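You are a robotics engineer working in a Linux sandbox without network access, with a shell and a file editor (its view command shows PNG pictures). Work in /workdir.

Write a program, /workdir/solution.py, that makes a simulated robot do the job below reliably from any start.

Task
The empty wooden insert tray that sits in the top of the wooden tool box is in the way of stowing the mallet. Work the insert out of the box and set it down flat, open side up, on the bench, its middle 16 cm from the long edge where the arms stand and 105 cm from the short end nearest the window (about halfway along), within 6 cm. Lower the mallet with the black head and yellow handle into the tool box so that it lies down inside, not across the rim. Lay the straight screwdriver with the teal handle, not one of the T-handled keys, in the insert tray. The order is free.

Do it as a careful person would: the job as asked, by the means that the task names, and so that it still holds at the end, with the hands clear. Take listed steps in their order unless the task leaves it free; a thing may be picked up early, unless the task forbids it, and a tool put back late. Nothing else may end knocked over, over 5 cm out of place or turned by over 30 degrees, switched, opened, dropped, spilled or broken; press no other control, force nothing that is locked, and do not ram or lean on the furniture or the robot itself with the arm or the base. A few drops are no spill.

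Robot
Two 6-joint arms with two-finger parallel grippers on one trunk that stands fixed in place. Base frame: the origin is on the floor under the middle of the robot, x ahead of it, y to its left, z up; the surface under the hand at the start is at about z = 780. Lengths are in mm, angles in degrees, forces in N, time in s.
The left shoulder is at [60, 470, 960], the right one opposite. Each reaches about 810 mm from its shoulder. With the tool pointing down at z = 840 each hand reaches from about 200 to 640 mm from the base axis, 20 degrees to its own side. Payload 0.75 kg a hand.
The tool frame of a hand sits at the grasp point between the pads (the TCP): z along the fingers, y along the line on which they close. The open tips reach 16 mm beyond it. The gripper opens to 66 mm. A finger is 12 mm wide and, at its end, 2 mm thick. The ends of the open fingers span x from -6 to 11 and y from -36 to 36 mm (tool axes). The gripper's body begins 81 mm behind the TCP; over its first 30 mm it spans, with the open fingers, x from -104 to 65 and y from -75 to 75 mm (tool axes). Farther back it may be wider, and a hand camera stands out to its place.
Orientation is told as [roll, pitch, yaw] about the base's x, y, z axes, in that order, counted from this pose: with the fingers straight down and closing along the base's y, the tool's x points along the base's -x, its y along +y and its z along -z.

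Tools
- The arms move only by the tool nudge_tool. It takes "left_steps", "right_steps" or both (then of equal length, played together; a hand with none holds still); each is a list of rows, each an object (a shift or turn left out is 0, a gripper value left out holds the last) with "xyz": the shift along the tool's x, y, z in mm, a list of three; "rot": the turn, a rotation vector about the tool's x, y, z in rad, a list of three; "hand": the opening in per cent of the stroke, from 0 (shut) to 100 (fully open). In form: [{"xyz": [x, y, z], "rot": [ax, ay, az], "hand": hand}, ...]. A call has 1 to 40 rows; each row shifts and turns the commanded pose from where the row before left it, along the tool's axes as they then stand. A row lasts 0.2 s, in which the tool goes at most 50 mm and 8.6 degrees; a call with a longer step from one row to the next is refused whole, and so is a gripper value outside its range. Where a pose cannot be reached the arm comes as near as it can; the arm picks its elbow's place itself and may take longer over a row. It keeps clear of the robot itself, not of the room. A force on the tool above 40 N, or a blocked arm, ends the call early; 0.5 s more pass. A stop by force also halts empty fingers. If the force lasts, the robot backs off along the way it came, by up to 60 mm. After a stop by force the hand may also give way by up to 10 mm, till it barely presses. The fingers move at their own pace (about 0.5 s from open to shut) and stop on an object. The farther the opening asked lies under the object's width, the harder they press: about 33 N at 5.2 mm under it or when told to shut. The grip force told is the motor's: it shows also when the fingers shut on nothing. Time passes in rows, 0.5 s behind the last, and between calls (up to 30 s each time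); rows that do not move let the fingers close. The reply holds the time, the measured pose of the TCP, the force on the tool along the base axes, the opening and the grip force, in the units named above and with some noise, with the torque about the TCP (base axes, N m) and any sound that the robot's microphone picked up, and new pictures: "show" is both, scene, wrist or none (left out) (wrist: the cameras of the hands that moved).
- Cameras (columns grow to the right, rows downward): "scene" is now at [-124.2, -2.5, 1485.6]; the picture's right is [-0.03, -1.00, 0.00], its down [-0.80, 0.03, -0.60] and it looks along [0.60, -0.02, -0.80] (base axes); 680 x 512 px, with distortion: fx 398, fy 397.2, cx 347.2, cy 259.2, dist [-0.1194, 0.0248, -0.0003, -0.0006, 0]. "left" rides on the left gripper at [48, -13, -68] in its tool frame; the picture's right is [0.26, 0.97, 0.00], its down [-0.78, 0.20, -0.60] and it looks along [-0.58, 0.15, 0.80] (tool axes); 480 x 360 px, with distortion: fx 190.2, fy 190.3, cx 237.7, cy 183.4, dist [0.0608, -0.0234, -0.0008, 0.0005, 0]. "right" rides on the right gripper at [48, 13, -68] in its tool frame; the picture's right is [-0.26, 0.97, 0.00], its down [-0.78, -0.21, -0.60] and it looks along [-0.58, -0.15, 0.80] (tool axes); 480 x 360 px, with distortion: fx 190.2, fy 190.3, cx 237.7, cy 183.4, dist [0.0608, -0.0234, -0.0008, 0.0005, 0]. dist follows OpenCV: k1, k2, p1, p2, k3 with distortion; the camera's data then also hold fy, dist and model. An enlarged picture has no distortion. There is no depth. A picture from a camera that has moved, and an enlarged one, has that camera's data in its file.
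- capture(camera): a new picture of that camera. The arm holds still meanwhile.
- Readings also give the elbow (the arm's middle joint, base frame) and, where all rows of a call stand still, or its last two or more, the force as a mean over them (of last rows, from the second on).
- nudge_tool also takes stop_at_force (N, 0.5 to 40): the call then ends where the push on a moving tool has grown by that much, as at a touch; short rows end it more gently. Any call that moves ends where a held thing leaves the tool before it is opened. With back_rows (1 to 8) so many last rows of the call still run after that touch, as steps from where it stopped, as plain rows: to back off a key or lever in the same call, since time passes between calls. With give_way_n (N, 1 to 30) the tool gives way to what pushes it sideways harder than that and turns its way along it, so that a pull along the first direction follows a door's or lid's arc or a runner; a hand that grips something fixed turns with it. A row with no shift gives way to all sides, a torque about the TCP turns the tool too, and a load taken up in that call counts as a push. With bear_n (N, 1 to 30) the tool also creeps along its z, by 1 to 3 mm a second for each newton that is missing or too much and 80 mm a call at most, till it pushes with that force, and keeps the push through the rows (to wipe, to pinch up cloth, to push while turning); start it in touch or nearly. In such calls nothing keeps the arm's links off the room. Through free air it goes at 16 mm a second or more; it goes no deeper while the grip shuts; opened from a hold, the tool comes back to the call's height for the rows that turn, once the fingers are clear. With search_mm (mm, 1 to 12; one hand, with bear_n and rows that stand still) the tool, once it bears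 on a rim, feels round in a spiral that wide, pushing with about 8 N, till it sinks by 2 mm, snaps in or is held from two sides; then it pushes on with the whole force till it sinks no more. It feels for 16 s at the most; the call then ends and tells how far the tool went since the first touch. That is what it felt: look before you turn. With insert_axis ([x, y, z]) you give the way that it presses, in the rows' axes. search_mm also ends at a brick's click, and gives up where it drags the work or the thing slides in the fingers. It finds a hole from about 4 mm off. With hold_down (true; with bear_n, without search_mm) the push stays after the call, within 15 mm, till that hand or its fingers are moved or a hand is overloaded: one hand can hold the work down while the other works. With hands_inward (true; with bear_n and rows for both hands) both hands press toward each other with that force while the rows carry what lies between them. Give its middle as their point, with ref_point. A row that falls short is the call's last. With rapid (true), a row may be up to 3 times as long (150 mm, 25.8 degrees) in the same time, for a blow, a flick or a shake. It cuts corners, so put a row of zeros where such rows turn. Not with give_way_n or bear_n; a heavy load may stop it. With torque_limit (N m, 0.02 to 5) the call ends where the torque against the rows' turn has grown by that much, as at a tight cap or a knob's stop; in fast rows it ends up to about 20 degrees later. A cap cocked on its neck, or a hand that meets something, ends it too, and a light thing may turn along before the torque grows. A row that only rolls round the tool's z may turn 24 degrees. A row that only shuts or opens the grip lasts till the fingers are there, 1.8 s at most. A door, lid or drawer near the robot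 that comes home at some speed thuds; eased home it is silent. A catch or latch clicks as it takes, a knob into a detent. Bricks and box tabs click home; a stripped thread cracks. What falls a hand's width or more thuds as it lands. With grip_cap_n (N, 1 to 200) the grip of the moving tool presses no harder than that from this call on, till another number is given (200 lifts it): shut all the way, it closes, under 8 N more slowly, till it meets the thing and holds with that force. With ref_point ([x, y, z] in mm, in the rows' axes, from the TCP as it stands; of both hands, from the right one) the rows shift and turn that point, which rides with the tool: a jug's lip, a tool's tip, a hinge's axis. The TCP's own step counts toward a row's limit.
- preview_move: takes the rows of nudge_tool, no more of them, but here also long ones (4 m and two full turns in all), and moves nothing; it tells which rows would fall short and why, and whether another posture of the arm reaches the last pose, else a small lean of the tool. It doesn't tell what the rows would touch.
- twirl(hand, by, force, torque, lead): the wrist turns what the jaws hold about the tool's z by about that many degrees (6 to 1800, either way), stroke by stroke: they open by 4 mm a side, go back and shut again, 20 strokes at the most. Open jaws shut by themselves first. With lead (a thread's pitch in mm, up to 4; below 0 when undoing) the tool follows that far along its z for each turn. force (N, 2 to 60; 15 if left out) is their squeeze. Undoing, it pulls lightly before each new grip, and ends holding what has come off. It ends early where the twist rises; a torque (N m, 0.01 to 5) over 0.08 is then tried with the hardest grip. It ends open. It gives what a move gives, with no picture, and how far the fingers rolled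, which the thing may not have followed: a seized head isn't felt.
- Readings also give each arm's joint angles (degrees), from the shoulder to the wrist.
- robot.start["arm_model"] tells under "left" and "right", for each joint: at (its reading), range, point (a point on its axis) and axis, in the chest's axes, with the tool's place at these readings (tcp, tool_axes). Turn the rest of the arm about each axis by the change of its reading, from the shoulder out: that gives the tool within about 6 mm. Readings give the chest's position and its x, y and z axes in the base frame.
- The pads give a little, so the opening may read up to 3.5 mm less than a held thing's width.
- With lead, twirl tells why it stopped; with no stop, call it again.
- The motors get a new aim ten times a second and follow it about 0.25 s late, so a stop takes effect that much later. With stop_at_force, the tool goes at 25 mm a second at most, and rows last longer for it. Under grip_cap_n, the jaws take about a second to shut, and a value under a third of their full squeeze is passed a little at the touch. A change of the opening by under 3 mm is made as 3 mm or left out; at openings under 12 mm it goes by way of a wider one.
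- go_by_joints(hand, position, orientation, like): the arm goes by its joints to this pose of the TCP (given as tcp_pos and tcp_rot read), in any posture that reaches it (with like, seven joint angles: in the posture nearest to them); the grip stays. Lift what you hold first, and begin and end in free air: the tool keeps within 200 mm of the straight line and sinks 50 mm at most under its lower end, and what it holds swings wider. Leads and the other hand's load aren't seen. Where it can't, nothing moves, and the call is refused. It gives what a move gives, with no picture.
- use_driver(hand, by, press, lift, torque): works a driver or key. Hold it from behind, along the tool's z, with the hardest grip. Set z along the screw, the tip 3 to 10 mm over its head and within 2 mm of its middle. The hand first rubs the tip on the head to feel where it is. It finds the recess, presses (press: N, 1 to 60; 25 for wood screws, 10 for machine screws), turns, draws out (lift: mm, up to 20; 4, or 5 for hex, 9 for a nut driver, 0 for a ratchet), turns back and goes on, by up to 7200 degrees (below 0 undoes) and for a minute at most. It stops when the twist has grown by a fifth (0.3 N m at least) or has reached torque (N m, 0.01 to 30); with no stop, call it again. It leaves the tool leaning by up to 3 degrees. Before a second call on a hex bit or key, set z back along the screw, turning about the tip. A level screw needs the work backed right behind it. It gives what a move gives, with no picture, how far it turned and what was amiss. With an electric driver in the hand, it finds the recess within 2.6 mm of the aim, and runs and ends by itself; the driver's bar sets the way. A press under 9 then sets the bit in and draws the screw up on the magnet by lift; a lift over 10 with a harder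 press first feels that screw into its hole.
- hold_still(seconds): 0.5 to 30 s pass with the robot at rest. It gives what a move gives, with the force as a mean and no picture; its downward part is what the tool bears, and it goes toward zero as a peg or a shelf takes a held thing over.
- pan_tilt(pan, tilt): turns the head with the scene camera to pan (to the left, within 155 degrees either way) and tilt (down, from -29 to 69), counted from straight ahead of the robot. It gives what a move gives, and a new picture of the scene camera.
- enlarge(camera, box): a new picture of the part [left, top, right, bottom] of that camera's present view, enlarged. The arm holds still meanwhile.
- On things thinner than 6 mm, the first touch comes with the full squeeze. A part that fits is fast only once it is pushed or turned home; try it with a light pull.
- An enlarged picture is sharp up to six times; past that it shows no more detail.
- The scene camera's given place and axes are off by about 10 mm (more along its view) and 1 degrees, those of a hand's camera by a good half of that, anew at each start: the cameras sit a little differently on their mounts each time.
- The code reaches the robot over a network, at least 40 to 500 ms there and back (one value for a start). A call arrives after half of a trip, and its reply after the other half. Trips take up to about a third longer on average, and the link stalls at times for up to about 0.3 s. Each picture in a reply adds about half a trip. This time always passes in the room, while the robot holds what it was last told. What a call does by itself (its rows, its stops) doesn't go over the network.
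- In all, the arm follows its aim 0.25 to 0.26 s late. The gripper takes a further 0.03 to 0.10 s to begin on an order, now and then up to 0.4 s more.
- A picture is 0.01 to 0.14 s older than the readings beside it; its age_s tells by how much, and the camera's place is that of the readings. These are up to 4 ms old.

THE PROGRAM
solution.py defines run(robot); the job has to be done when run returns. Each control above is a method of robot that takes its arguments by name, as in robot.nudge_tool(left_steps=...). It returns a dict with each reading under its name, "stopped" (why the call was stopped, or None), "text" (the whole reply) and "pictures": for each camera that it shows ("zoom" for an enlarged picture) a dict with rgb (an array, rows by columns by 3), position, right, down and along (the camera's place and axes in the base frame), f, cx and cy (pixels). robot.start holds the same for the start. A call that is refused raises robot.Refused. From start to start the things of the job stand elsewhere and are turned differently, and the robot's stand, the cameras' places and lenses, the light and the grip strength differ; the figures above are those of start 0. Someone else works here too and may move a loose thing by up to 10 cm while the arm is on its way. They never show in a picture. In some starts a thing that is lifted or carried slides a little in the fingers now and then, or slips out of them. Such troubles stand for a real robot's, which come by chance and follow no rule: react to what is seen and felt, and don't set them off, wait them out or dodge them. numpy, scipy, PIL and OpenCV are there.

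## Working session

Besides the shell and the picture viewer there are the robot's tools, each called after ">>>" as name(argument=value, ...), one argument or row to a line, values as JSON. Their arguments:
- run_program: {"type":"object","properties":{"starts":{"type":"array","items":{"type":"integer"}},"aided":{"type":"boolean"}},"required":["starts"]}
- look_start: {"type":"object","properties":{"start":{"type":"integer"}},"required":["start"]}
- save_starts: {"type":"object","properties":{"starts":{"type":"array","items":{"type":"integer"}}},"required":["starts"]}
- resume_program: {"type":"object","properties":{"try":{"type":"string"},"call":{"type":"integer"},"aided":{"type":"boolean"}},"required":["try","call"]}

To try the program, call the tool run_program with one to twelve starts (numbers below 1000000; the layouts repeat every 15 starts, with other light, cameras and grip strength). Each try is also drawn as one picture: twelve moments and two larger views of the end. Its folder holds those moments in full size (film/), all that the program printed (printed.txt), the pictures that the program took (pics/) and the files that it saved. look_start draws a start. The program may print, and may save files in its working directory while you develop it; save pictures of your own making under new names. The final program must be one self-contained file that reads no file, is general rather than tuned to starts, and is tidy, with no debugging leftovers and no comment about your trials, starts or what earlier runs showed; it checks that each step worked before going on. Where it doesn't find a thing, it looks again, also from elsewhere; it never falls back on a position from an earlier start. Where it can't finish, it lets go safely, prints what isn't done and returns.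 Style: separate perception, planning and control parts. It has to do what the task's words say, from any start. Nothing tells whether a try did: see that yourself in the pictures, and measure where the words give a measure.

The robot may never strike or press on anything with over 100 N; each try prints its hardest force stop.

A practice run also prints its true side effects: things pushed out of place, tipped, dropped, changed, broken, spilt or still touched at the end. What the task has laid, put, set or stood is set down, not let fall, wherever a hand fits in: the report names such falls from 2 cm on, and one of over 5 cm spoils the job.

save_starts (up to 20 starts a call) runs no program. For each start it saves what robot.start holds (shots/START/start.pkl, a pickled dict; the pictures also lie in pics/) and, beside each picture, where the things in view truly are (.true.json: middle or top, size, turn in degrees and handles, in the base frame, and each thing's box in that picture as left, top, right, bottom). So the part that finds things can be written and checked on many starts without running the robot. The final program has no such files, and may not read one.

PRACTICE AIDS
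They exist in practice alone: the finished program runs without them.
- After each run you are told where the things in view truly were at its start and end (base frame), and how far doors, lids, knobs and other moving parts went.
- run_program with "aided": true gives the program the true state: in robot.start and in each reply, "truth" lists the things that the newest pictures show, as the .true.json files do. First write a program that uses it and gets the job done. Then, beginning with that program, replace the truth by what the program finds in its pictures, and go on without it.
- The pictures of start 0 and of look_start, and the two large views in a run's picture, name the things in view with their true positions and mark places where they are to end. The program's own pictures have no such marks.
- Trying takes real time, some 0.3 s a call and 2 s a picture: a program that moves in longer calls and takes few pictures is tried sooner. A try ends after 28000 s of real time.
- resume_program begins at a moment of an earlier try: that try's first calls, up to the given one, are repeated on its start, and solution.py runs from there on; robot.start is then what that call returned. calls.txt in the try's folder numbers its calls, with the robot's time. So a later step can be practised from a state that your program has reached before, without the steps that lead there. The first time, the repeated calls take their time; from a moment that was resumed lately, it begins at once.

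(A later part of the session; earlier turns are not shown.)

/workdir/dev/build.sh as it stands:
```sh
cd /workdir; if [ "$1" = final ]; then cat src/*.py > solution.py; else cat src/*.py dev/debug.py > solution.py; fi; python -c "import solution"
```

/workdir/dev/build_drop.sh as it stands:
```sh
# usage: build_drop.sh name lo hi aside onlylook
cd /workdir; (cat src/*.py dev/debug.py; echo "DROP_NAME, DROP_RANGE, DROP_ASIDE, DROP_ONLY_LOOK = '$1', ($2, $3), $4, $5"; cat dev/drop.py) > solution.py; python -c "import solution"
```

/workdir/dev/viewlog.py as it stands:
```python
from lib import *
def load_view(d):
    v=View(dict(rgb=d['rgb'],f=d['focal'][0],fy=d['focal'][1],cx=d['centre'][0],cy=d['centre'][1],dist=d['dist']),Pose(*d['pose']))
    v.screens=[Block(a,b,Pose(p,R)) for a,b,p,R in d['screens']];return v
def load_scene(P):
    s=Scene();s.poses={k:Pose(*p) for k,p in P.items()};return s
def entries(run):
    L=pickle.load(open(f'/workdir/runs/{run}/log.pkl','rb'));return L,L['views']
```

```bash
cd /workdir && cat dev/t63.py dev/brief.py dev/debug.py
```

```text
from viewlog import *
import time
start=pickle.load(open('shots/0/start.pkl','rb'))
def lean(y,tilt,ax=(1,0,0),x=0,z=None):
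    R=turn(ax,tilt);c=np.array([x,y,z]);return Pose(c-R@(0,0,14),R)
C={'in+23 y67':lean(67,23,(0,1,0),-6,72),'in-23 y67':lean(67,-23,(0,1,0),6,72),'in+23 y30':lean(30,23,(0,1,0),-6,72),'in-23 y30':lean(30,-23,(0,1,0),6,72),'in+23 y88':lean(88,23,(0,1,0),-6,72),'in-3 y50':lean(50,-3,(0,1,0),0,42)}
m=ArmModel(start,'left');print(m.upper+m.fore,m.hand)
for i in (0,1,2,7,4):
    s=true_scene(shot_truth(i));print(i,s.poses['box'].p)
    for k,p in C.items():
        s.poses['tray']=s.poses['box']@p;out=[]
        for side in SIDES:
            pl=Planner(ArmModel(start,side),s);t0=time.time()
            pick,price=pl.best_pick(replace(HOIST_TRAY,places=None,motions=lambda s:[Pose()]))
            if pick: out.append(f"{side[0]} grasp {price:.2f}")
            pick,price=pl.best_pick(HOIST_TRAY)
            if pick:
                way=[m@pick.tool for m in tray_hoist(s)];place,_=pl.best_place(HOIST_TRAY,pick.held,way[-1]);r=pl.route(way[-1],place.above@pick.held.inverse(),6,'tray',pick.held)
                out.append(f"{side[0]} {price:.2f} at {pick.held.inverse().p[:2].round()} {desc(pick.tool)[20:]} yaw {place.rest.yaw:.0f} route {r and len(r)} {time.time()-t0:.0f}s")
        print('  ',k,' | '.join(out))
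import re,sys,glob
def nums(s): return [float(x) for x in re.findall(r'-?\d+\.?\d*',s)]
for pat in sys.argv[1:]:
  for d in sorted(glob.glob(f'/workdir/runs/{pat}*')):
    out=[]
    for l in open(d+'/dbg.txt'):
        l=l.strip();m=re.match(r'\[(\d+)\] (\w+)',l)
        if not m:
            if l!='Done.': out.append('\n   !! '+l[:110])
            continue
        n,k=m.groups();g=lambda key:nums(l.split(key)[1].split(']')[0])
        if k=='pick': out.append(f"\n  {n} {l.split()[2]} {l.split()[3]} {l.split()[4]} {re.search(r't[0-9]+',l.split(']')[-1]).group(0)}")
        elif k=='feel': out.append(f"f{float(l.split()[2]):.0f}")
        elif k=='STOP': out.append('!40N' if 'limit' in l else '!left' if 'left the' in l else 's' if 'changed' in l else '!'+l[:60])
        elif k=='jaws': out.append('w'+l.split()[4])
        elif k in('locate','byhand') and 'False' in l: out.append('no-'+l.split()[2][:3]+('H' if k=='byhand' else ''))
        elif k=='viewpoint' and ' l ' in l: out.append('VIEW')
        elif k=='held':
            if 'tray' in l: v=g('tray');out.append(f"h({max(map(abs,v[:3])):.0f},{max(map(abs,v[3:])):.0f}°)")
            else: out.append(f"h({' '.join('%.0f'%x for x in nums(l.split(']')[1]))};{max(map(abs,g(' d '))):.0f}°)")
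        elif k.startswith('move'):
            o=g(' off ')
            if max(map(abs,o))>17: out.append(f"off{max(map(abs,o)):.0f}@{n}")
        if 'ERR' in l and 'False' not in l:
            e=nums(l.split('ERR')[1])
            if max(map(abs,e[:3]))>17 : out.append(f"ERR{l.split()[2][:3]}@{n}{[round(x) for x in e[:3]]}".replace(' ',''))
    print(d.split('/')[-1],' '.join(out))


# ---- development only
import pickle, time as _time, functools, traceback
np.set_printoptions(precision=1, suppress=True, linewidth=200)
_LOG = []
_OUT = []
_print = print
def print(*a, **k):
    _OUT.append(' '.join(map(str, a))); _print(*a, **k)
_TRUTH = {}
def _desc(tool):
    z = tool.R[:, 2]
    return f"{tool.p} x{heading(tool.R[:,0]):.0f} t{np.degrees(np.arccos(np.clip(-z[2],-1,1))):.0f}>{heading(-z):.0f}"
def _true(name):
    t = _TRUTH.get({'box': 'wooden tool box', 'tray': 'tool tray', 'mallet': 'rubber mallet', 'screwdriver': 'teal screwdriver'}[name])
    if not t: return None
    c = np.array(t['centre'], float)
    if name == 'box': return c - (7, 0, 89), t['yaw'] + 90, t['tilt']
    if name == 'tray': return c - (0, 0, 14), t['yaw'] + 90, t['tilt']
    if name == 'mallet': return c + direction(t['yaw']) * 130.5, t['yaw'] + 180, t['tilt']
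    return c - direction(t['yaw']) * 42.5, t['yaw'], t['tilt']
def _err(name, pose):
    t = _true(name)
    if t is not None and name == 'mallet':
        c = np.array(_TRUTH['rubber mallet']['centre'], float)
        return f" ERRmid {pose.apply((130.5, 0, 0)) - c + (0, 0, 6.8)} {wrap(pose.yaw - t[1]):.1f} truetilt {t[2]}"
    return '' if t is None else f" ERR {pose.p - t[0]} {wrap(pose.yaw - t[1]):.1f} truetilt {t[2]}"
def _wrap(cls, name, after):
    f = getattr(cls, name)
    @functools.wraps(f)
    def g(self, *a, **k):
        t0 = _time.process_time(); r = f(self, *a, **k); dt = _time.process_time() - t0
        m = after(self, r, *a, **k)
        if m: _OUT.append(' '.join((f"[{len(_LOG)}] {m}" + (f" ({dt:.0f}s)" if dt > 2 else '')).split()))
        return r
    setattr(cls, name, g)
def _call(self, r, control, **k):
    _LOG.append((control, k, r))
    for t in r.get('truth', []) or []:
        if 'centre' in t: _TRUTH[t['name']] = t
    if r.get('stopped'): return 'STOP ' + r['stopped'][:110].replace('stopped in ', '').replace('the force on the tool ', '').replace('by as much as was asked; the commanded pose now', '')
_wrap(Link, 'call', _call)
def _armstate(a, t): 
    return f"{a.side[0]} {_desc(t)} off {a.tool.p - t.p} {a.tool.gap(t)[1]:.1f} lead {a.aim.p - a.read.p} F {np.round(a.link.reply[a.side + '_force'])} w {a.opening}"
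_wrap(Arm, 'move', lambda s, r, poses, *a, **k: f"move{len(poses)} " + _armstate(s, poses[-1]))
_wrap(Arm, 'feel', lambda s, r, t, *a, **k: f"feel {r:.1f} " + _armstate(s, t))
_wrap(Arm, 'set_jaws', lambda s, r, o: f"jaws {o} -> {s.opening} F {np.round(s.link.reply[s.side + '_force'])} grip {s.link.reply[s.side + '_grasp_force']} dz {s.model.offset[2]:.1f}" if o == 0 else None)
_wrap(Observer, 'locate', lambda s, r, name, v, *a: f"locate {name} {r} " + (f"{s.scene.poses[name].p} {s.scene.poses[name].yaw:.1f}" + _err(name, s.scene.poses[name]) if name in s.scene.poses else '') if name != 'box' or not r or len(_LOG) < 18 else None)
_wrap(Observer, 'locate_by_hand', lambda s, r, name, side, reply: f"byhand {name} {r} {s.models[side].offset} {Pose(R=s.models[side].twist).six()[3:]} " + (f"{s.scene.poses[name].p} {s.scene.poses[name].yaw:.1f}" + _err(name, s.scene.poses[name]) if name in s.scene.poses else '') if name == 'mallet' else None)
_wrap(Observer, 'calibrate_hand', lambda s, r, side, *a, **k: f"hand {side[0]} {s.models[side].offset} {Pose(R=s.models[side].twist).six()[3:]}" if r else None)
_wrap(Observer, 'calibrate', lambda s, r, *a: f"calibrate {r} {s.head_error.six()}")
_wrap(Observer, 'held_tray', lambda s, r, v, tool, held: f"held tray {(held.inverse() @ r).six()} tilt {(tool @ r).tilt:.1f}" + _err('tray', tool @ r))
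_wrap(Observer, 'held_tool', lambda s, r, name, v, tool, held: f"held {name} {r[0].inverse().p} d {(held.inverse() @ r[0]).six()[3:]} hand {(tool.inverse() @ r[1]).six()} tilt {(r[1] @ r[0]).tilt:.1f}" + _err(name, r[1] @ r[0]))
_wrap(Arm, 'touch_down', lambda s, r: f"touch {s.tool.p} F {np.round(s.link.reply[s.side + '_force'])}")
_wrap(Planner, 'best_pick', lambda s, r, e, *a, **k: f"pick {s.model.side[0]} {e.name}_{'pick' if e.places else 'pull'} {r[1]:.2f} {_desc(r[0].tool)}" if r[0] else None)
_wrap(Planner, 'route', lambda s, r, a, b, o, name=None, held=None: f"route {name} {[np.round(p.p).astype(int).tolist() for p in r] if r else r}" if name else None)
_wrap(Planner, 'viewpoint', lambda s, r, *a: f"viewpoint {s.model.side[0]} {r[1]:.0f}")
_wrap(Job, 'survey', lambda s, r: f"bench {s.scene.bench} goal {s.scene.tray_goal}")
_VIEWS = []
def _snap(self, name):
    f = getattr(Observer, name)
    def g(self, thing, views, *a):
        _VIEWS.append((len(_LOG), name, thing, [dict(rgb=v.rgb, pose=(v.pose.p, v.pose.R), focal=v.focal, centre=v.centre, dist=v.dist, screens=[(b.low, b.high, b.frame.p, b.frame.R) for b in v.screens]) for v in views],
                       {k: (p.p, p.R) for k, p in self.scene.poses.items()}, [(x.p, x.R) if isinstance(x, Pose) else [(b.low, b.high, b.frame.p, b.frame.R) for b in x] for x in a], {k: _true(k) for k in SHAPES}))
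        return f(self, thing, views, *a)
    setattr(Observer, name, g)
_snap(None, 'locate'); _snap(None, 'held_tool')
_fit_mallet = Observer.fit_mallet
def _fm(self, views, held, sigma, pivot=None):
    if pivot: _VIEWS.append((len(_LOG), 'locate', 'mallet', [dict(rgb=v.rgb, pose=(v.pose.p, v.pose.R), focal=v.focal, centre=v.centre, dist=v.dist, screens=[(b.low, b.high, b.frame.p, b.frame.R) for b in v.screens]) for v in views], {k: (p.p, p.R) for k, p in self.scene.poses.items()}, [], {k: _true(k) for k in SHAPES}))
    return _fit_mallet(self, views, held, sigma, pivot)
Observer.fit_mallet = _fm
_run = run
def run(robot):
    _LOG.clear(); _OUT.clear(); _VIEWS.clear(); _TRUTH.clear()
    try: _run(robot)
    except Exception: traceback.print_exc(file=__import__('sys').stdout)
    finally:
        pickle.dump(dict(start=robot.start, log=_LOG, views=_VIEWS), open('log.pkl', 'wb')); open('dbg.txt', 'w').write('\n'.join(_OUT) + '\n')
```

```bash
cd /workdir && sh dev/build.sh && cp -r src backup/src_025pre && echo ok
```

```text
ok
```

>>> run_program(
  starts=[150,151,152,158,154],
  aided=true,
)

```text
start 150: the program ran to its end; ended at 265 s after 128 calls; force stops 0; side effects: none; picture: runs/025_start150/film.png
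truly, at the start (base frame, mm): tool tray middle [340.0, 69.0, 942.0], turned -90.0 degrees; stone workbench top [800.0, 340.0, 780.0], turned -90.0 degrees; rubber mallet middle [480.0, -365.0, 809.0], turned 20.0 degrees; wooden tool box middle [347.0, -20.0, 869.0], turned -90.0 degrees; teal screwdriver middle [492.0, 334.0, 789.0], turned 89.0 degrees; tool tray top [340.0, 69.0, 934.0], turned -90.0 degrees; adjustable spanner middle [259.0, -85.0, 798.0], turned -89.0 degrees; long T-handle hex key middle [324.0, 50.0, 795.0], turned -96.0 degrees; 13 mm spanner middle [394.0, 34.0, 794.0], turned -78.0 degrees; long red screwdriver middle [435.0, -78.0, 800.0], turned -91.0 degrees
truly, at the end (base frame, mm): tool tray middle [334.0, 326.0, 794.0], turned -89.0 degrees; stone workbench top [800.0, 340.0, 780.0], turned -90.0 degrees; rubber mallet middle [342.0, -19.0, 826.0], turned -92.0 degrees; wooden tool box middle [347.0, -20.0, 869.0], turned -90.0 degrees; teal screwdriver middle [335.0, 323.0, 795.0], turned 136.0 degrees; tool tray top [334.0, 326.0, 786.0], turned -89.0 degrees; clutch rotor middle [425.0, 725.0, 840.0], turned to -0.0 degrees (shut 0.0, open 360.0); primer bulb middle [395.0, 788.0, 873.0], slid to -0.0 (shut 0.0, open 6.0); stripped engine middle [451.0, 747.0, 844.0], turned -90.0 degrees; choke lever middle [437.0, 821.0, 893.0], turned to 0.0 degrees (shut 0.0, open 60.0); spark plug middle [508.0, -558.0, 791.0], turned -78.0 degrees; short T-spanner middle [544.0, 560.0, 786.0], turned 18.0 degrees; spark plug middle [547.0, -568.0, 790.0], turned -107.0 degrees; steel parts tray middle [540.0, -590.0, 791.0], turned -86.0 degrees
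truly, parts that move: clutch rotor turns from 0 (shut) to 360 (open) degrees: -0 at the start, -0 to -0 on the way, -0 at the end; primer bulb slides from 0 (shut) to 6 (open) mm: -0 at the start, -0 to -0 on the way, -0 at the end; choke lever turns from 0 (shut) to 60 (open) degrees: 0 at the start, 0 to 0 on the way, 0 at the end; clutch drum turns from 0 (shut) to 360 (open) degrees: 0 at the start, 0 to 0 on the way, 0 at the end
Done.

start 151: the program ran to its end; ended at 318 s after 137 calls; force stops 0; side effects: none; picture: runs/025_start151/film.png
truly, at the start (base frame, mm): tool tray middle [390.0, 69.0, 942.0], turned -90.0 degrees; stone workbench top [850.0, 340.0, 780.0], turned -90.0 degrees; rubber mallet middle [711.0, -275.0, 809.0], turned -140.0 degrees; wooden tool box middle [397.0, -20.0, 869.0], turned -90.0 degrees; teal screwdriver middle [588.0, 289.0, 789.0], turned 91.0 degrees; tool tray top [390.0, 69.0, 934.0], turned -90.0 degrees; adjustable spanner middle [309.0, -85.0, 798.0], turned -89.0 degrees; long T-handle hex key middle [374.0, 50.0, 795.0], turned -96.0 degrees; 13 mm spanner middle [444.0, 34.0, 794.0], turned -78.0 degrees; long red screwdriver middle [485.0, -78.0, 800.0], turned -91.0 degrees
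truly, at the end (base frame, mm): tool tray middle [394.0, 332.0, 794.0], turned -90.0 degrees; stone workbench top [850.0, 340.0, 780.0], turned -90.0 degrees; rubber mallet middle [369.0, -16.0, 829.0], turned -86.0 degrees; wooden tool box middle [397.0, -20.0, 869.0], turned -90.0 degrees; teal screwdriver middle [394.0, 329.0, 795.0], turned 131.0 degrees; tool tray top [394.0, 332.0, 786.0], turned -90.0 degrees; primer bulb middle [445.0, 788.0, 873.0], slid to -0.0 (shut 0.0, open 6.0); clutch rotor middle [475.0, 725.0, 840.0], turned to -0.0 degrees (shut 0.0, open 360.0); stripped engine middle [501.0, 747.0, 844.0], turned -90.0 degrees; choke lever middle [487.0, 821.0, 893.0], turned to 0.0 degrees (shut 0.0, open 60.0); spark plug middle [558.0, -558.0, 791.0], turned -78.0 degrees
truly, parts that move: clutch rotor turns from 0 (shut) to 360 (open) degrees: -0 at the start, -0 to -0 on the way, -0 at the end; primer bulb slides from 0 (shut) to 6 (open) mm: -0 at the start, -0 to -0 on the way, -0 at the end; choke lever turns from 0 (shut) to 60 (open) degrees: 0 at the start, 0 to 0 on the way, 0 at the end; clutch drum turns from 0 (shut) to 360 (open) degrees: 0 at the start, 0 to 0 on the way, 0 at the end; clutch rotor turns from 0 (shut) to 360 (open) degrees: -0 at the start, -0 to -0 on the way, -0 at the end; clutch rotor turns from 0 (shut) to 360 (open) degrees: 0 at the start, 0 to 0 on the way, 0 at the end
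Done.

start 152: the program ran to its end; ended at 331 s after 143 calls; force stops 0; side effects: none; picture: runs/025_start152/film.png
truly, at the start (base frame, mm): tool tray middle [390.0, 119.0, 942.0], turned -90.0 degrees; stone workbench top [850.0, 390.0, 780.0], turned -90.0 degrees; rubber mallet middle [598.0, -301.0, 809.0], turned -2.0 degrees; wooden tool box middle [397.0, 30.0, 869.0], turned -90.0 degrees; teal screwdriver middle [646.0, 316.0, 789.0], turned 168.0 degrees; tool tray top [390.0, 119.0, 934.0], turned -90.0 degrees; adjustable spanner middle [309.0, -35.0, 798.0], turned -89.0 degrees; long T-handle hex key middle [374.0, 100.0, 795.0], turned -96.0 degrees; 13 mm spanner middle [444.0, 84.0, 794.0], turned -78.0 degrees; long red screwdriver middle [485.0, -28.0, 800.0], turned -91.0 degrees
truly, at the end (base frame, mm): tool tray middle [397.0, 378.0, 794.0], turned -90.0 degrees; stone workbench top [850.0, 390.0, 780.0], turned -90.0 degrees; rubber mallet middle [396.0, 30.0, 826.0], turned -89.0 degrees; wooden tool box middle [397.0, 30.0, 869.0], turned -90.0 degrees; teal screwdriver middle [400.0, 375.0, 795.0], turned -149.0 degrees; tool tray top [397.0, 378.0, 786.0], turned -90.0 degrees; clutch rotor middle [475.0, 775.0, 840.0], turned to -0.0 degrees (shut 0.0, open 360.0); primer bulb middle [445.0, 838.0, 873.0], slid to -0.0 (shut 0.0, open 6.0); spark plug middle [558.0, -508.0, 791.0], turned -78.0 degrees
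truly, parts that move: clutch rotor turns from 0 (shut) to 360 (open) degrees: -0 at the start, -0 to -0 on the way, -0 at the end; primer bulb slides from 0 (shut) to 6 (open) mm: -0 at the start, -0 to -0 on the way, -0 at the end; clutch drum turns from 0 (shut) to 360 (open) degrees: 0 at the start, 0 to 0 on the way, 0 at the end; clutch rotor turns from 0 (shut) to 360 (open) degrees: -0 at the start, -0 to -0 on the way, -0 at the end; clutch rotor turns from 0 (shut) to 360 (open) degrees: 0 at the start, 0 to 0 on the way, 0 at the end
Done.

start 158: the program ran to its end; ended at 385 s after 186 calls; force stops 1, the hardest at 40 N; side effects: none; picture: runs/025_start158/film.png
truly, at the start (base frame, mm): tool tray middle [390.0, 119.0, 942.0], turned -90.0 degrees; stone workbench top [850.0, 390.0, 780.0], turned -90.0 degrees; rubber mallet middle [706.0, -123.0, 809.0], turned -173.0 degrees; wooden tool box middle [397.0, 30.0, 869.0], turned -90.0 degrees; teal screwdriver middle [575.0, 345.0, 789.0], turned -95.0 degrees; tool tray top [390.0, 119.0, 934.0], turned -90.0 degrees; 13 mm spanner middle [444.0, 84.0, 794.0], turned -78.0 degrees; adjustable spanner middle [309.0, -35.0, 798.0], turned -89.0 degrees; long red screwdriver middle [485.0, -28.0, 800.0], turned -91.0 degrees
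truly, at the end (base frame, mm): tool tray middle [400.0, 378.0, 794.0], turned -90.0 degrees; stone workbench top [850.0, 390.0, 780.0], turned -90.0 degrees; rubber mallet middle [395.0, 29.0, 826.0], turned -89.0 degrees; wooden tool box middle [397.0, 30.0, 869.0], turned -90.0 degrees; teal screwdriver middle [400.0, 374.0, 795.0], turned -150.0 degrees; tool tray top [400.0, 378.0, 786.0], turned -90.0 degrees; spark plug middle [558.0, -508.0, 791.0], turned -78.0 degrees; clutch rotor middle [475.0, 775.0, 840.0], turned to -0.0 degrees (shut 0.0, open 360.0); primer bulb middle [445.0, 838.0, 873.0], slid to -0.0 (shut 0.0, open 6.0)
truly, parts that move: clutch rotor turns from 0 (shut) to 360 (open) degrees: -0 at the start, -0 to -0 on the way, -0 at the end; primer bulb slides from 0 (shut) to 6 (open) mm: -0 at the start, -0 to -0 on the way, -0 at the end; clutch drum turns from 0 (shut) to 360 (open) degrees: 0 at the start, 0 to 0 on the way, 0 at the end; choke lever turns from 0 (shut) to 60 (open) degrees: 0 at the start, 0 to 0 on the way, 0 at the end
Trying again: the fingers missed the screwdriver.
Done.

start 154: the program ran to its end; ended at 332 s after 179 calls; force stops 0; side effects: none; picture: runs/025_start154/film.png
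truly, at the start (base frame, mm): tool tray middle [440.0, 119.0, 942.0], turned -90.0 degrees; stone workbench top [900.0, 390.0, 780.0], turned -90.0 degrees; rubber mallet middle [675.0, -311.0, 809.0], turned 168.0 degrees; wooden tool box middle [447.0, 30.0, 869.0], turned -90.0 degrees; teal screwdriver middle [652.0, 361.0, 789.0], turned 90.0 degrees; tool tray top [440.0, 119.0, 934.0], turned -90.0 degrees; 13 mm spanner middle [494.0, 84.0, 794.0], turned -78.0 degrees; adjustable spanner middle [359.0, -35.0, 798.0], turned -89.0 degrees
truly, at the end (base frame, mm): tool tray middle [448.0, 378.0, 794.0], turned -90.0 degrees; stone workbench top [900.0, 390.0, 780.0], turned -90.0 degrees; rubber mallet middle [432.0, 28.0, 826.0], turned -90.0 degrees; wooden tool box middle [447.0, 30.0, 869.0], turned -90.0 degrees; teal screwdriver middle [448.0, 377.0, 795.0], turned 45.0 degrees; tool tray top [448.0, 378.0, 786.0], turned -90.0 degrees
truly, parts that move: clutch drum turns from 0 (shut) to 360 (open) degrees: 0 at the start, 0 to 0 on the way, 0 at the end; clutch rotor turns from 0 (shut) to 360 (open) degrees: -0 at the start, -0 to -0 on the way, -0 at the end; clutch rotor turns from 0 (shut) to 360 (open) degrees: 0 at the start, 0 to 0 on the way, 0 at the end; clutch rotor turns from 0 (shut) to 360 (open) degrees: -0 at the start, -0 to -0 on the way, -0 at the end
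Trying again: the mallet could not be carried to its place in this grip.
Done.
```

```bash
cd /workdir && python dev/brief.py 025; grep -n "route" runs/025_start15*/dbg.txt | cut -c1-260
```

```text
025_start150 
  15 r tray_pull 0.10 t25 f-0 w5.5 f2 
  35 l tray_pick 0.42 t0 f2 w5.5 h(0,0°) h(9,2°) s f-4 
  61 r mallet_pick 0.25 t20 s f0 w19.2 h(49 -0 -6;1°) h(48 -0 -6;0°) s s f-1 s f3 
  97 l screwdriver_pick 0.49 t10 s f3 w15.9 h(8 -2 9;0°) h(9 -2 9;0°) s f5
025_start151 
  15 r tray_pull 0.13 t30 s f3 w5.6 f0 
  35 l tray_pick 0.18 t10 f2 w5.6 h(1,1°) h(8,2°) f-6 
  58 r mallet_pick 0.91 t15 
  58 r mallet_pull 0.25 t24 f1 w19.3 f-4 
  77 r mallet_pick 0.04 t0 f2 w18.7 h(56 0 -6;2°) h(56 1 -6;2°) s f-0 s f1 off19@107 
  111 l screwdriver_pick 0.12 t20 f1 w16.2 h(9 -0 11;1°) h(9 -0 12;1°) f-2
025_start152 
  15 l tray_pull 0.80 t35 
  15 r tray_pull 0.50 t35 f2 w5.6 f-1 
  33 l tray_pick 0.16 t0 f2 w5.6 h(1,1°) h(4,1°) s f-2 
  57 r mallet_pick 1.66 t20 
  57 r mallet_pull 0.15 t39 
  60 r mallet_pull 0.34 t44 f0 w20.6 f-4 
  77 r mallet_pick 0.10 t5 f1 w18.9 h(59 -0 -7;1°) h(60 -0 -8;1°) s f0 s f4 
  112 l screwdriver_pick 0.15 t30 s f3 w16.0 h(22 1 14;0°) h(21 1 14;0°) h(21 1 13;0°) f-1
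025_start154 
  15 l tray_pull 0.90 t35 
  15 r tray_pull 0.78 t35 s s f2 w5.8 f1 
  36 l tray_pick 0.25 t10 f1 w5.8 h(4,3°) h(9,2°) s f-0 
  60 r mallet_pick 0.70 t15 
  60 r mallet_pull 0.03 t11 f-1 w19.4 f-2 
  80 r mallet_pick 0.43 t5 s f1 w19.1 h(62 1 -9;2°) h(66 0 -7;23°) s f22 
   !! Trying again: the mallet could not be carried to its place in this grip. 
  109 r mallet_pick 0.43 t5 f1 w19.1 h(57 0 -3;12°) h(57 0 -4;1°) s s f-0 s s s s f3 
  150 l screwdriver_pick 0.50 t22 f3 w15.9 h(12 2 12;1°) h(13 2 14;0°) h(12 2 13;0°) s f1
025_start158 
  15 l tray_pull 0.59 t35 
  15 r tray_pull 0.57 t35 s f5 w5.8 f-0 
  35 l tray_pick 0.01 t0 f1 w5.5 h(1,2°) h(7,1°) s f1 
  60 r mallet_pull 1.11 t39 f2 w27.3 f-2 
  84 r mallet_pick 0.78 t15 
  84 r mallet_pull 0.21 t25 f1 w20.0 f-3 
  102 r mallet_pick 0.09 t5 s f3 w19.4 h(59 0 -4;2°) h(59 0 -5;2°) s f-1 s f6 
  138 l screwdriver_pick 0.30 t0 s f2 !40N w38.6 
   !! Trying again: the fingers missed the screwdriver. 
  156 l screwdriver_pick 0.35 t10 f3 w15.9 h(2 0 6;0°) h(1 -0 5;0°) s f3
runs/025_start150/dbg.txt:37:[49] route tray [[340, 107, 998], [340, 107, 1018], [339, 265, 1018], [337, 422, 1018], [337, 422, 998], [337, 422, 998], [333, 422, 998], [330, 422, 998], [330, 422, 862]]
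runs/025_start150/dbg.txt:60:[74] route mallet [[553, -339, 843], [553, -339, 1033], [447, -223, 1033], [341, -106, 1033], [341, -106, 1023]]
runs/025_start150/dbg.txt:91:[112] route screwdriver [[491, 297, 842], [491, 297, 844], [421, 298, 844], [352, 299, 844], [352, 299, 844]]
runs/025_start151/dbg.txt:38:[46] route tray [[392, 106, 1000], [392, 106, 1020], [391, 269, 1020], [390, 432, 1020], [390, 432, 1000], [390, 432, 1000], [392, 432, 1000], [394, 433, 1000], [394, 433, 865]]
runs/025_start151/dbg.txt:73:[90] route mallet [[476, -343, 826], [476, -343, 1026], [433, -218, 1026], [389, -92, 1026], [389, -92, 1016]]
runs/025_start151/dbg.txt:99:[124] route screwdriver [[582, 264, 832], [582, 264, 846], [495, 284, 846], [408, 305, 846], [408, 305, 846]]
runs/025_start152/dbg.txt:38:[45] route tray [[397, 152, 999], [397, 152, 1019], [397, 312, 1019], [398, 471, 1019], [398, 471, 999], [398, 471, 999], [401, 472, 999], [404, 472, 999], [404, 472, 863]]
runs/025_start152/dbg.txt:77:[89] route mallet [[453, -299, 834], [453, -299, 1036], [422, -172, 1036], [391, -45, 1036], [391, -45, 1026]]
runs/025_start152/dbg.txt:104:[127] route screwdriver [[666, 305, 845], [666, 305, 849], [542, 342, 849], [418, 379, 849], [418, 379, 849]]
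runs/025_start152/dbg.txt:109:[130] route screwdriver [[418, 383, 854], [418, 383, 854], [418, 384, 854], [417, 385, 854], [417, 385, 849]]
runs/025_start154/dbg.txt:38:[47] route tray [[440, 159, 1001], [440, 159, 1021], [440, 318, 1021], [440, 476, 1021], [440, 476, 1001], [440, 476, 1001], [443, 477, 1001], [445, 478, 1001], [445, 478, 863]]
runs/025_start154/dbg.txt:75:[93] route mallet [[516, -294, 835], [516, -294, 1035], [476, -165, 1035], [436, -35, 1035], [436, -35, 1025]]
runs/025_start154/dbg.txt:78:[96] route mallet [[434, -21, 1023], [405, -57, 1088], [480, -310, 1029], [519, -296, 838]] (3s)
runs/025_start154/dbg.txt:97:[121] route mallet [[511, -312, 834], [476, -324, 986], [387, -88, 1056], [427, -42, 1029]] (3s)
runs/025_start154/dbg.txt:127:[164] route screwdriver [[644, 334, 836], [644, 334, 847], [554, 347, 847], [463, 360, 847], [463, 360, 847]]
runs/025_start154/dbg.txt:132:[167] route screwdriver [[458, 354, 856], [458, 354, 856], [440, 359, 856], [421, 363, 856], [421, 363, 849]]
runs/025_start158/dbg.txt:35:[49] route tray [[390, 143, 998], [390, 143, 1018], [389, 309, 1018], [387, 475, 1018], [387, 475, 998], [387, 475, 998], [390, 475, 998], [394, 476, 998], [394, 476, 860]]
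runs/025_start158/dbg.txt:84:[117] route mallet [[469, -315, 832], [469, -315, 1038], [428, -178, 1038], [387, -40, 1038], [387, -40, 1028]]
runs/025_start158/dbg.txt:127:[172] route screwdriver [[571, 389, 844], [571, 389, 844], [500, 395, 844], [428, 401, 844], [428, 401, 841]]
```

```bash
cd /workdir && sed -n '/^\[13[0-9]\]/,/^\[158\]/p' runs/025_start158/dbg.txt | cut -c1-230; sed -n '/^\[9[0-9]\]/,/^\[108\]/p' runs/025_start154/dbg.txt | cut -c1-230
```

```text
[131] feel 5.9 r [387.5 -37.9 810.6] x-90 t4>-54 off [2.5 1. 5.9] 1.2 lead [0.2 0. 0. ] F [12. 16. 2.] w 19.4
[133] move1 r [ 387.5 -39.3 1027.4] x-90 t27>-84 off [-0.5 -1.6 3.6] 0.2 lead [ 1.4 2. 16. ] F [-3. -1. -9.] w 45.2
[134] hand r [-3.1 -3.7 4.2] [2.5 2.6 0.6]
[134] byhand mallet True [-3.1 -3.7 4.2] [2.5 2.6 0.6] [393.9 -95.9 828.3] 91.0 ERRmid [-3.5 5.6 5.2] 0.0 truetilt 3
[135] move1 r [ 299.9 -520.1 1150. ] x180 t0>-180 off [-1.2 -1.3 -2.1] 1.7 lead [4.8 2.7 4.6] F [ -9. 2. -12.] w 45.2
[136] locate tray True [392.3 381.6 780. ] -0.2 ERR [-7.7 2.6 0. ] -0.2 truetilt 0
[137] locate mallet True [385.7 -97.2 828.7] 90.2 ERRmid [-9.8 4.2 5.6] -0.8 truetilt 3
[138] locate screwdriver True [569. 391.4 789. ] -94.6 ERR [-9.7 4.1 0. ] 0.4 truetilt 0
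[138] pick l screwdriver_pick 0.30 [568.3 382.5 797. ] x85 t0>-180
[142] move2 l [568.3 382.5 857. ] x85 t0>-180 off [-0.3 -1. 0.4] 0.2 lead [ 2. -0.8 17.1] F [26. -6. -3.] w 65.5
[143] hand l [-6.6 3.9 3.1] [2. 0. 3.8]
[143] locate screwdriver True [572.9 394.4 789. ] -94.5 ERR [-5.8 7.1 0. ] 0.5 truetilt 0
[146] move1 l [572.2 385.5 833. ] x85 t0>-180 off [ 1.8 -0.2 1.3] 0.4 lead [ 2.1 0.5 -2.9] F [-16. 3. 2.] w 45.5
[148] STOP row 6 (left hand): changed li
[148] feel 2.4 l [572.2 385.5 797. ] x85 t0>-180 off [0.1 0.5 2.4] 0.3 lead [0. 0. 0.] F [ 5. -1. 2.] w 46.1
[149] touch [573.2 385.9 799.1] F [ 3. -1. 14.]
[150] STOP row 1 (left hand): passed its limit at 40 N (the readings are from after the
[150] jaws 0 -> 38.6 F [-7. -0. -1.] grip 0.1 dz 1.0
[152] move1 l [572.2 385.5 857. ] x85 t0>-180 off [-0.7 0.2 -7.1] 0.5 lead [ 5.7 -0. 17.9] F [-2. 1. -8.] w 45.8
Trying again: the fingers missed the screwdriver.
[153] move2 l [ 299.9 519.9 1150. ] x180 t0>-180 off [-1. 2. 4.3] 1.0 lead [ 1.6 -1.6 6.9] F [ 0. -0. -9.] w 45.8
[154] locate tray True [392.3 381.5 780. ] -0.2 ERR [-7.7 2.5 0. ] -0.2 truetilt 0
[155] locate mallet True [386. -97.4 828.3] 90.3 ERRmid [-9.6 4. 5.2] -0.7 truetilt 3
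[156] locate screwdriver True [567.3 391.8 789. ] -93.5 ERR [-9.7 4.4 0. ] 0.5 truetilt 0
[156] pick l screwdriver_pick 0.35 [567.2 390.3 797.3] x-93 t10>87 (2s)
[158] move2 l [567.8 400.7 856.4] x-93 t10>87 off [ 1.6 -0.2 -0.5] 1.1 lead [ 2.9 -1.7 -6.5] F [-22. 2. 1.] w 65.8
[91] move1 r [ 519.1 -295.5 837.7] x167 t5>167 off [-0.2 0. 0.3] 0.6 lead [ 9.8 3. 31.4] F [ -2. 0. -15.] w 19.1
[93] held mallet [62.4 0.6 -8.7] d [-2.2 -2.1 -0.8] hand [3.5 0.9 2.9 0.1 0.6 0.7] tilt 3.0 ERRmid [ -8.4 0.6 -10.1] -1.8 truetilt 9
[93] route mallet [[516, -294, 835], [516, -294, 1035], [476, -165, 1035], [436, -35, 1035], [436, -35, 1025]]
[94] move4 r [ 436.4 -35.2 1025.1] x-89 t26>-85 off [ 3.4 -2.2 3.9] 1.6 lead [ 0.1 2.1 15.4] F [10. 7. 3.] w 22.6
[96] held mallet [66.2 0.3 -7.4] d [ 0.7 -23.3 -0. ] hand [-12.7 5.3 11.4 0. -2.1 -0.2] tilt 44.3 ERRmid [-9.2 13.6 10.3] -4.1 truetilt 49
[96] route mallet [[434, -21, 1023], [405, -57, 1088], [480, -310, 1029], [519, -296, 838]] (3s)
[98] move3 r [ 519.1 -295.5 837.7] x167 t5>167 off [ 2.7 -0.1 1.1] 0.8 lead [4.1 2.7 3.6] F [-16. -6. 2.] w 22.9
[100] STOP row 8 (right hand): changed l
[103] feel 21.7 r [ 521.9 -295.6 790. ] x167 t5>170 off [ 1.3 -1.4 22.3] 0.7 lead [-1. 0. 0.6] F [ 1. -1. -2.] w 22.6
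[105] move1 r [ 523.2 -297. 872.3] x166 t6>171 off [4.5 1. 5. ] 0.7 lead [ 3.1 1.7 15. ] F [-2. -2. -9.] w 44.7
Trying again: the mallet could not be carried to its place in this grip.
[106] move2 r [ 300.2 -520.1 1150.1] x180 t0>-180 off [ 1.9 -1.9 2.5] 1.7 lead [-1.8 1.8 6.4] F [ 0. 1. -10.] w 44.7
[107] locate tray True [443.3 381.6 780. ] -0.5 ERR [-4.7 3.6 0. ] -0.5 truetilt 0
[108] locate mallet True [ 458.6 -299.3 809.6] -12.9 ERRmid [-4.3 2.6 0.6] 0.1 truetilt 0
```

```bash
cd /workdir && sh dev/build_drop.sh tray 0.0 0.55 3.0 False && echo ok
```

```text
ok
```

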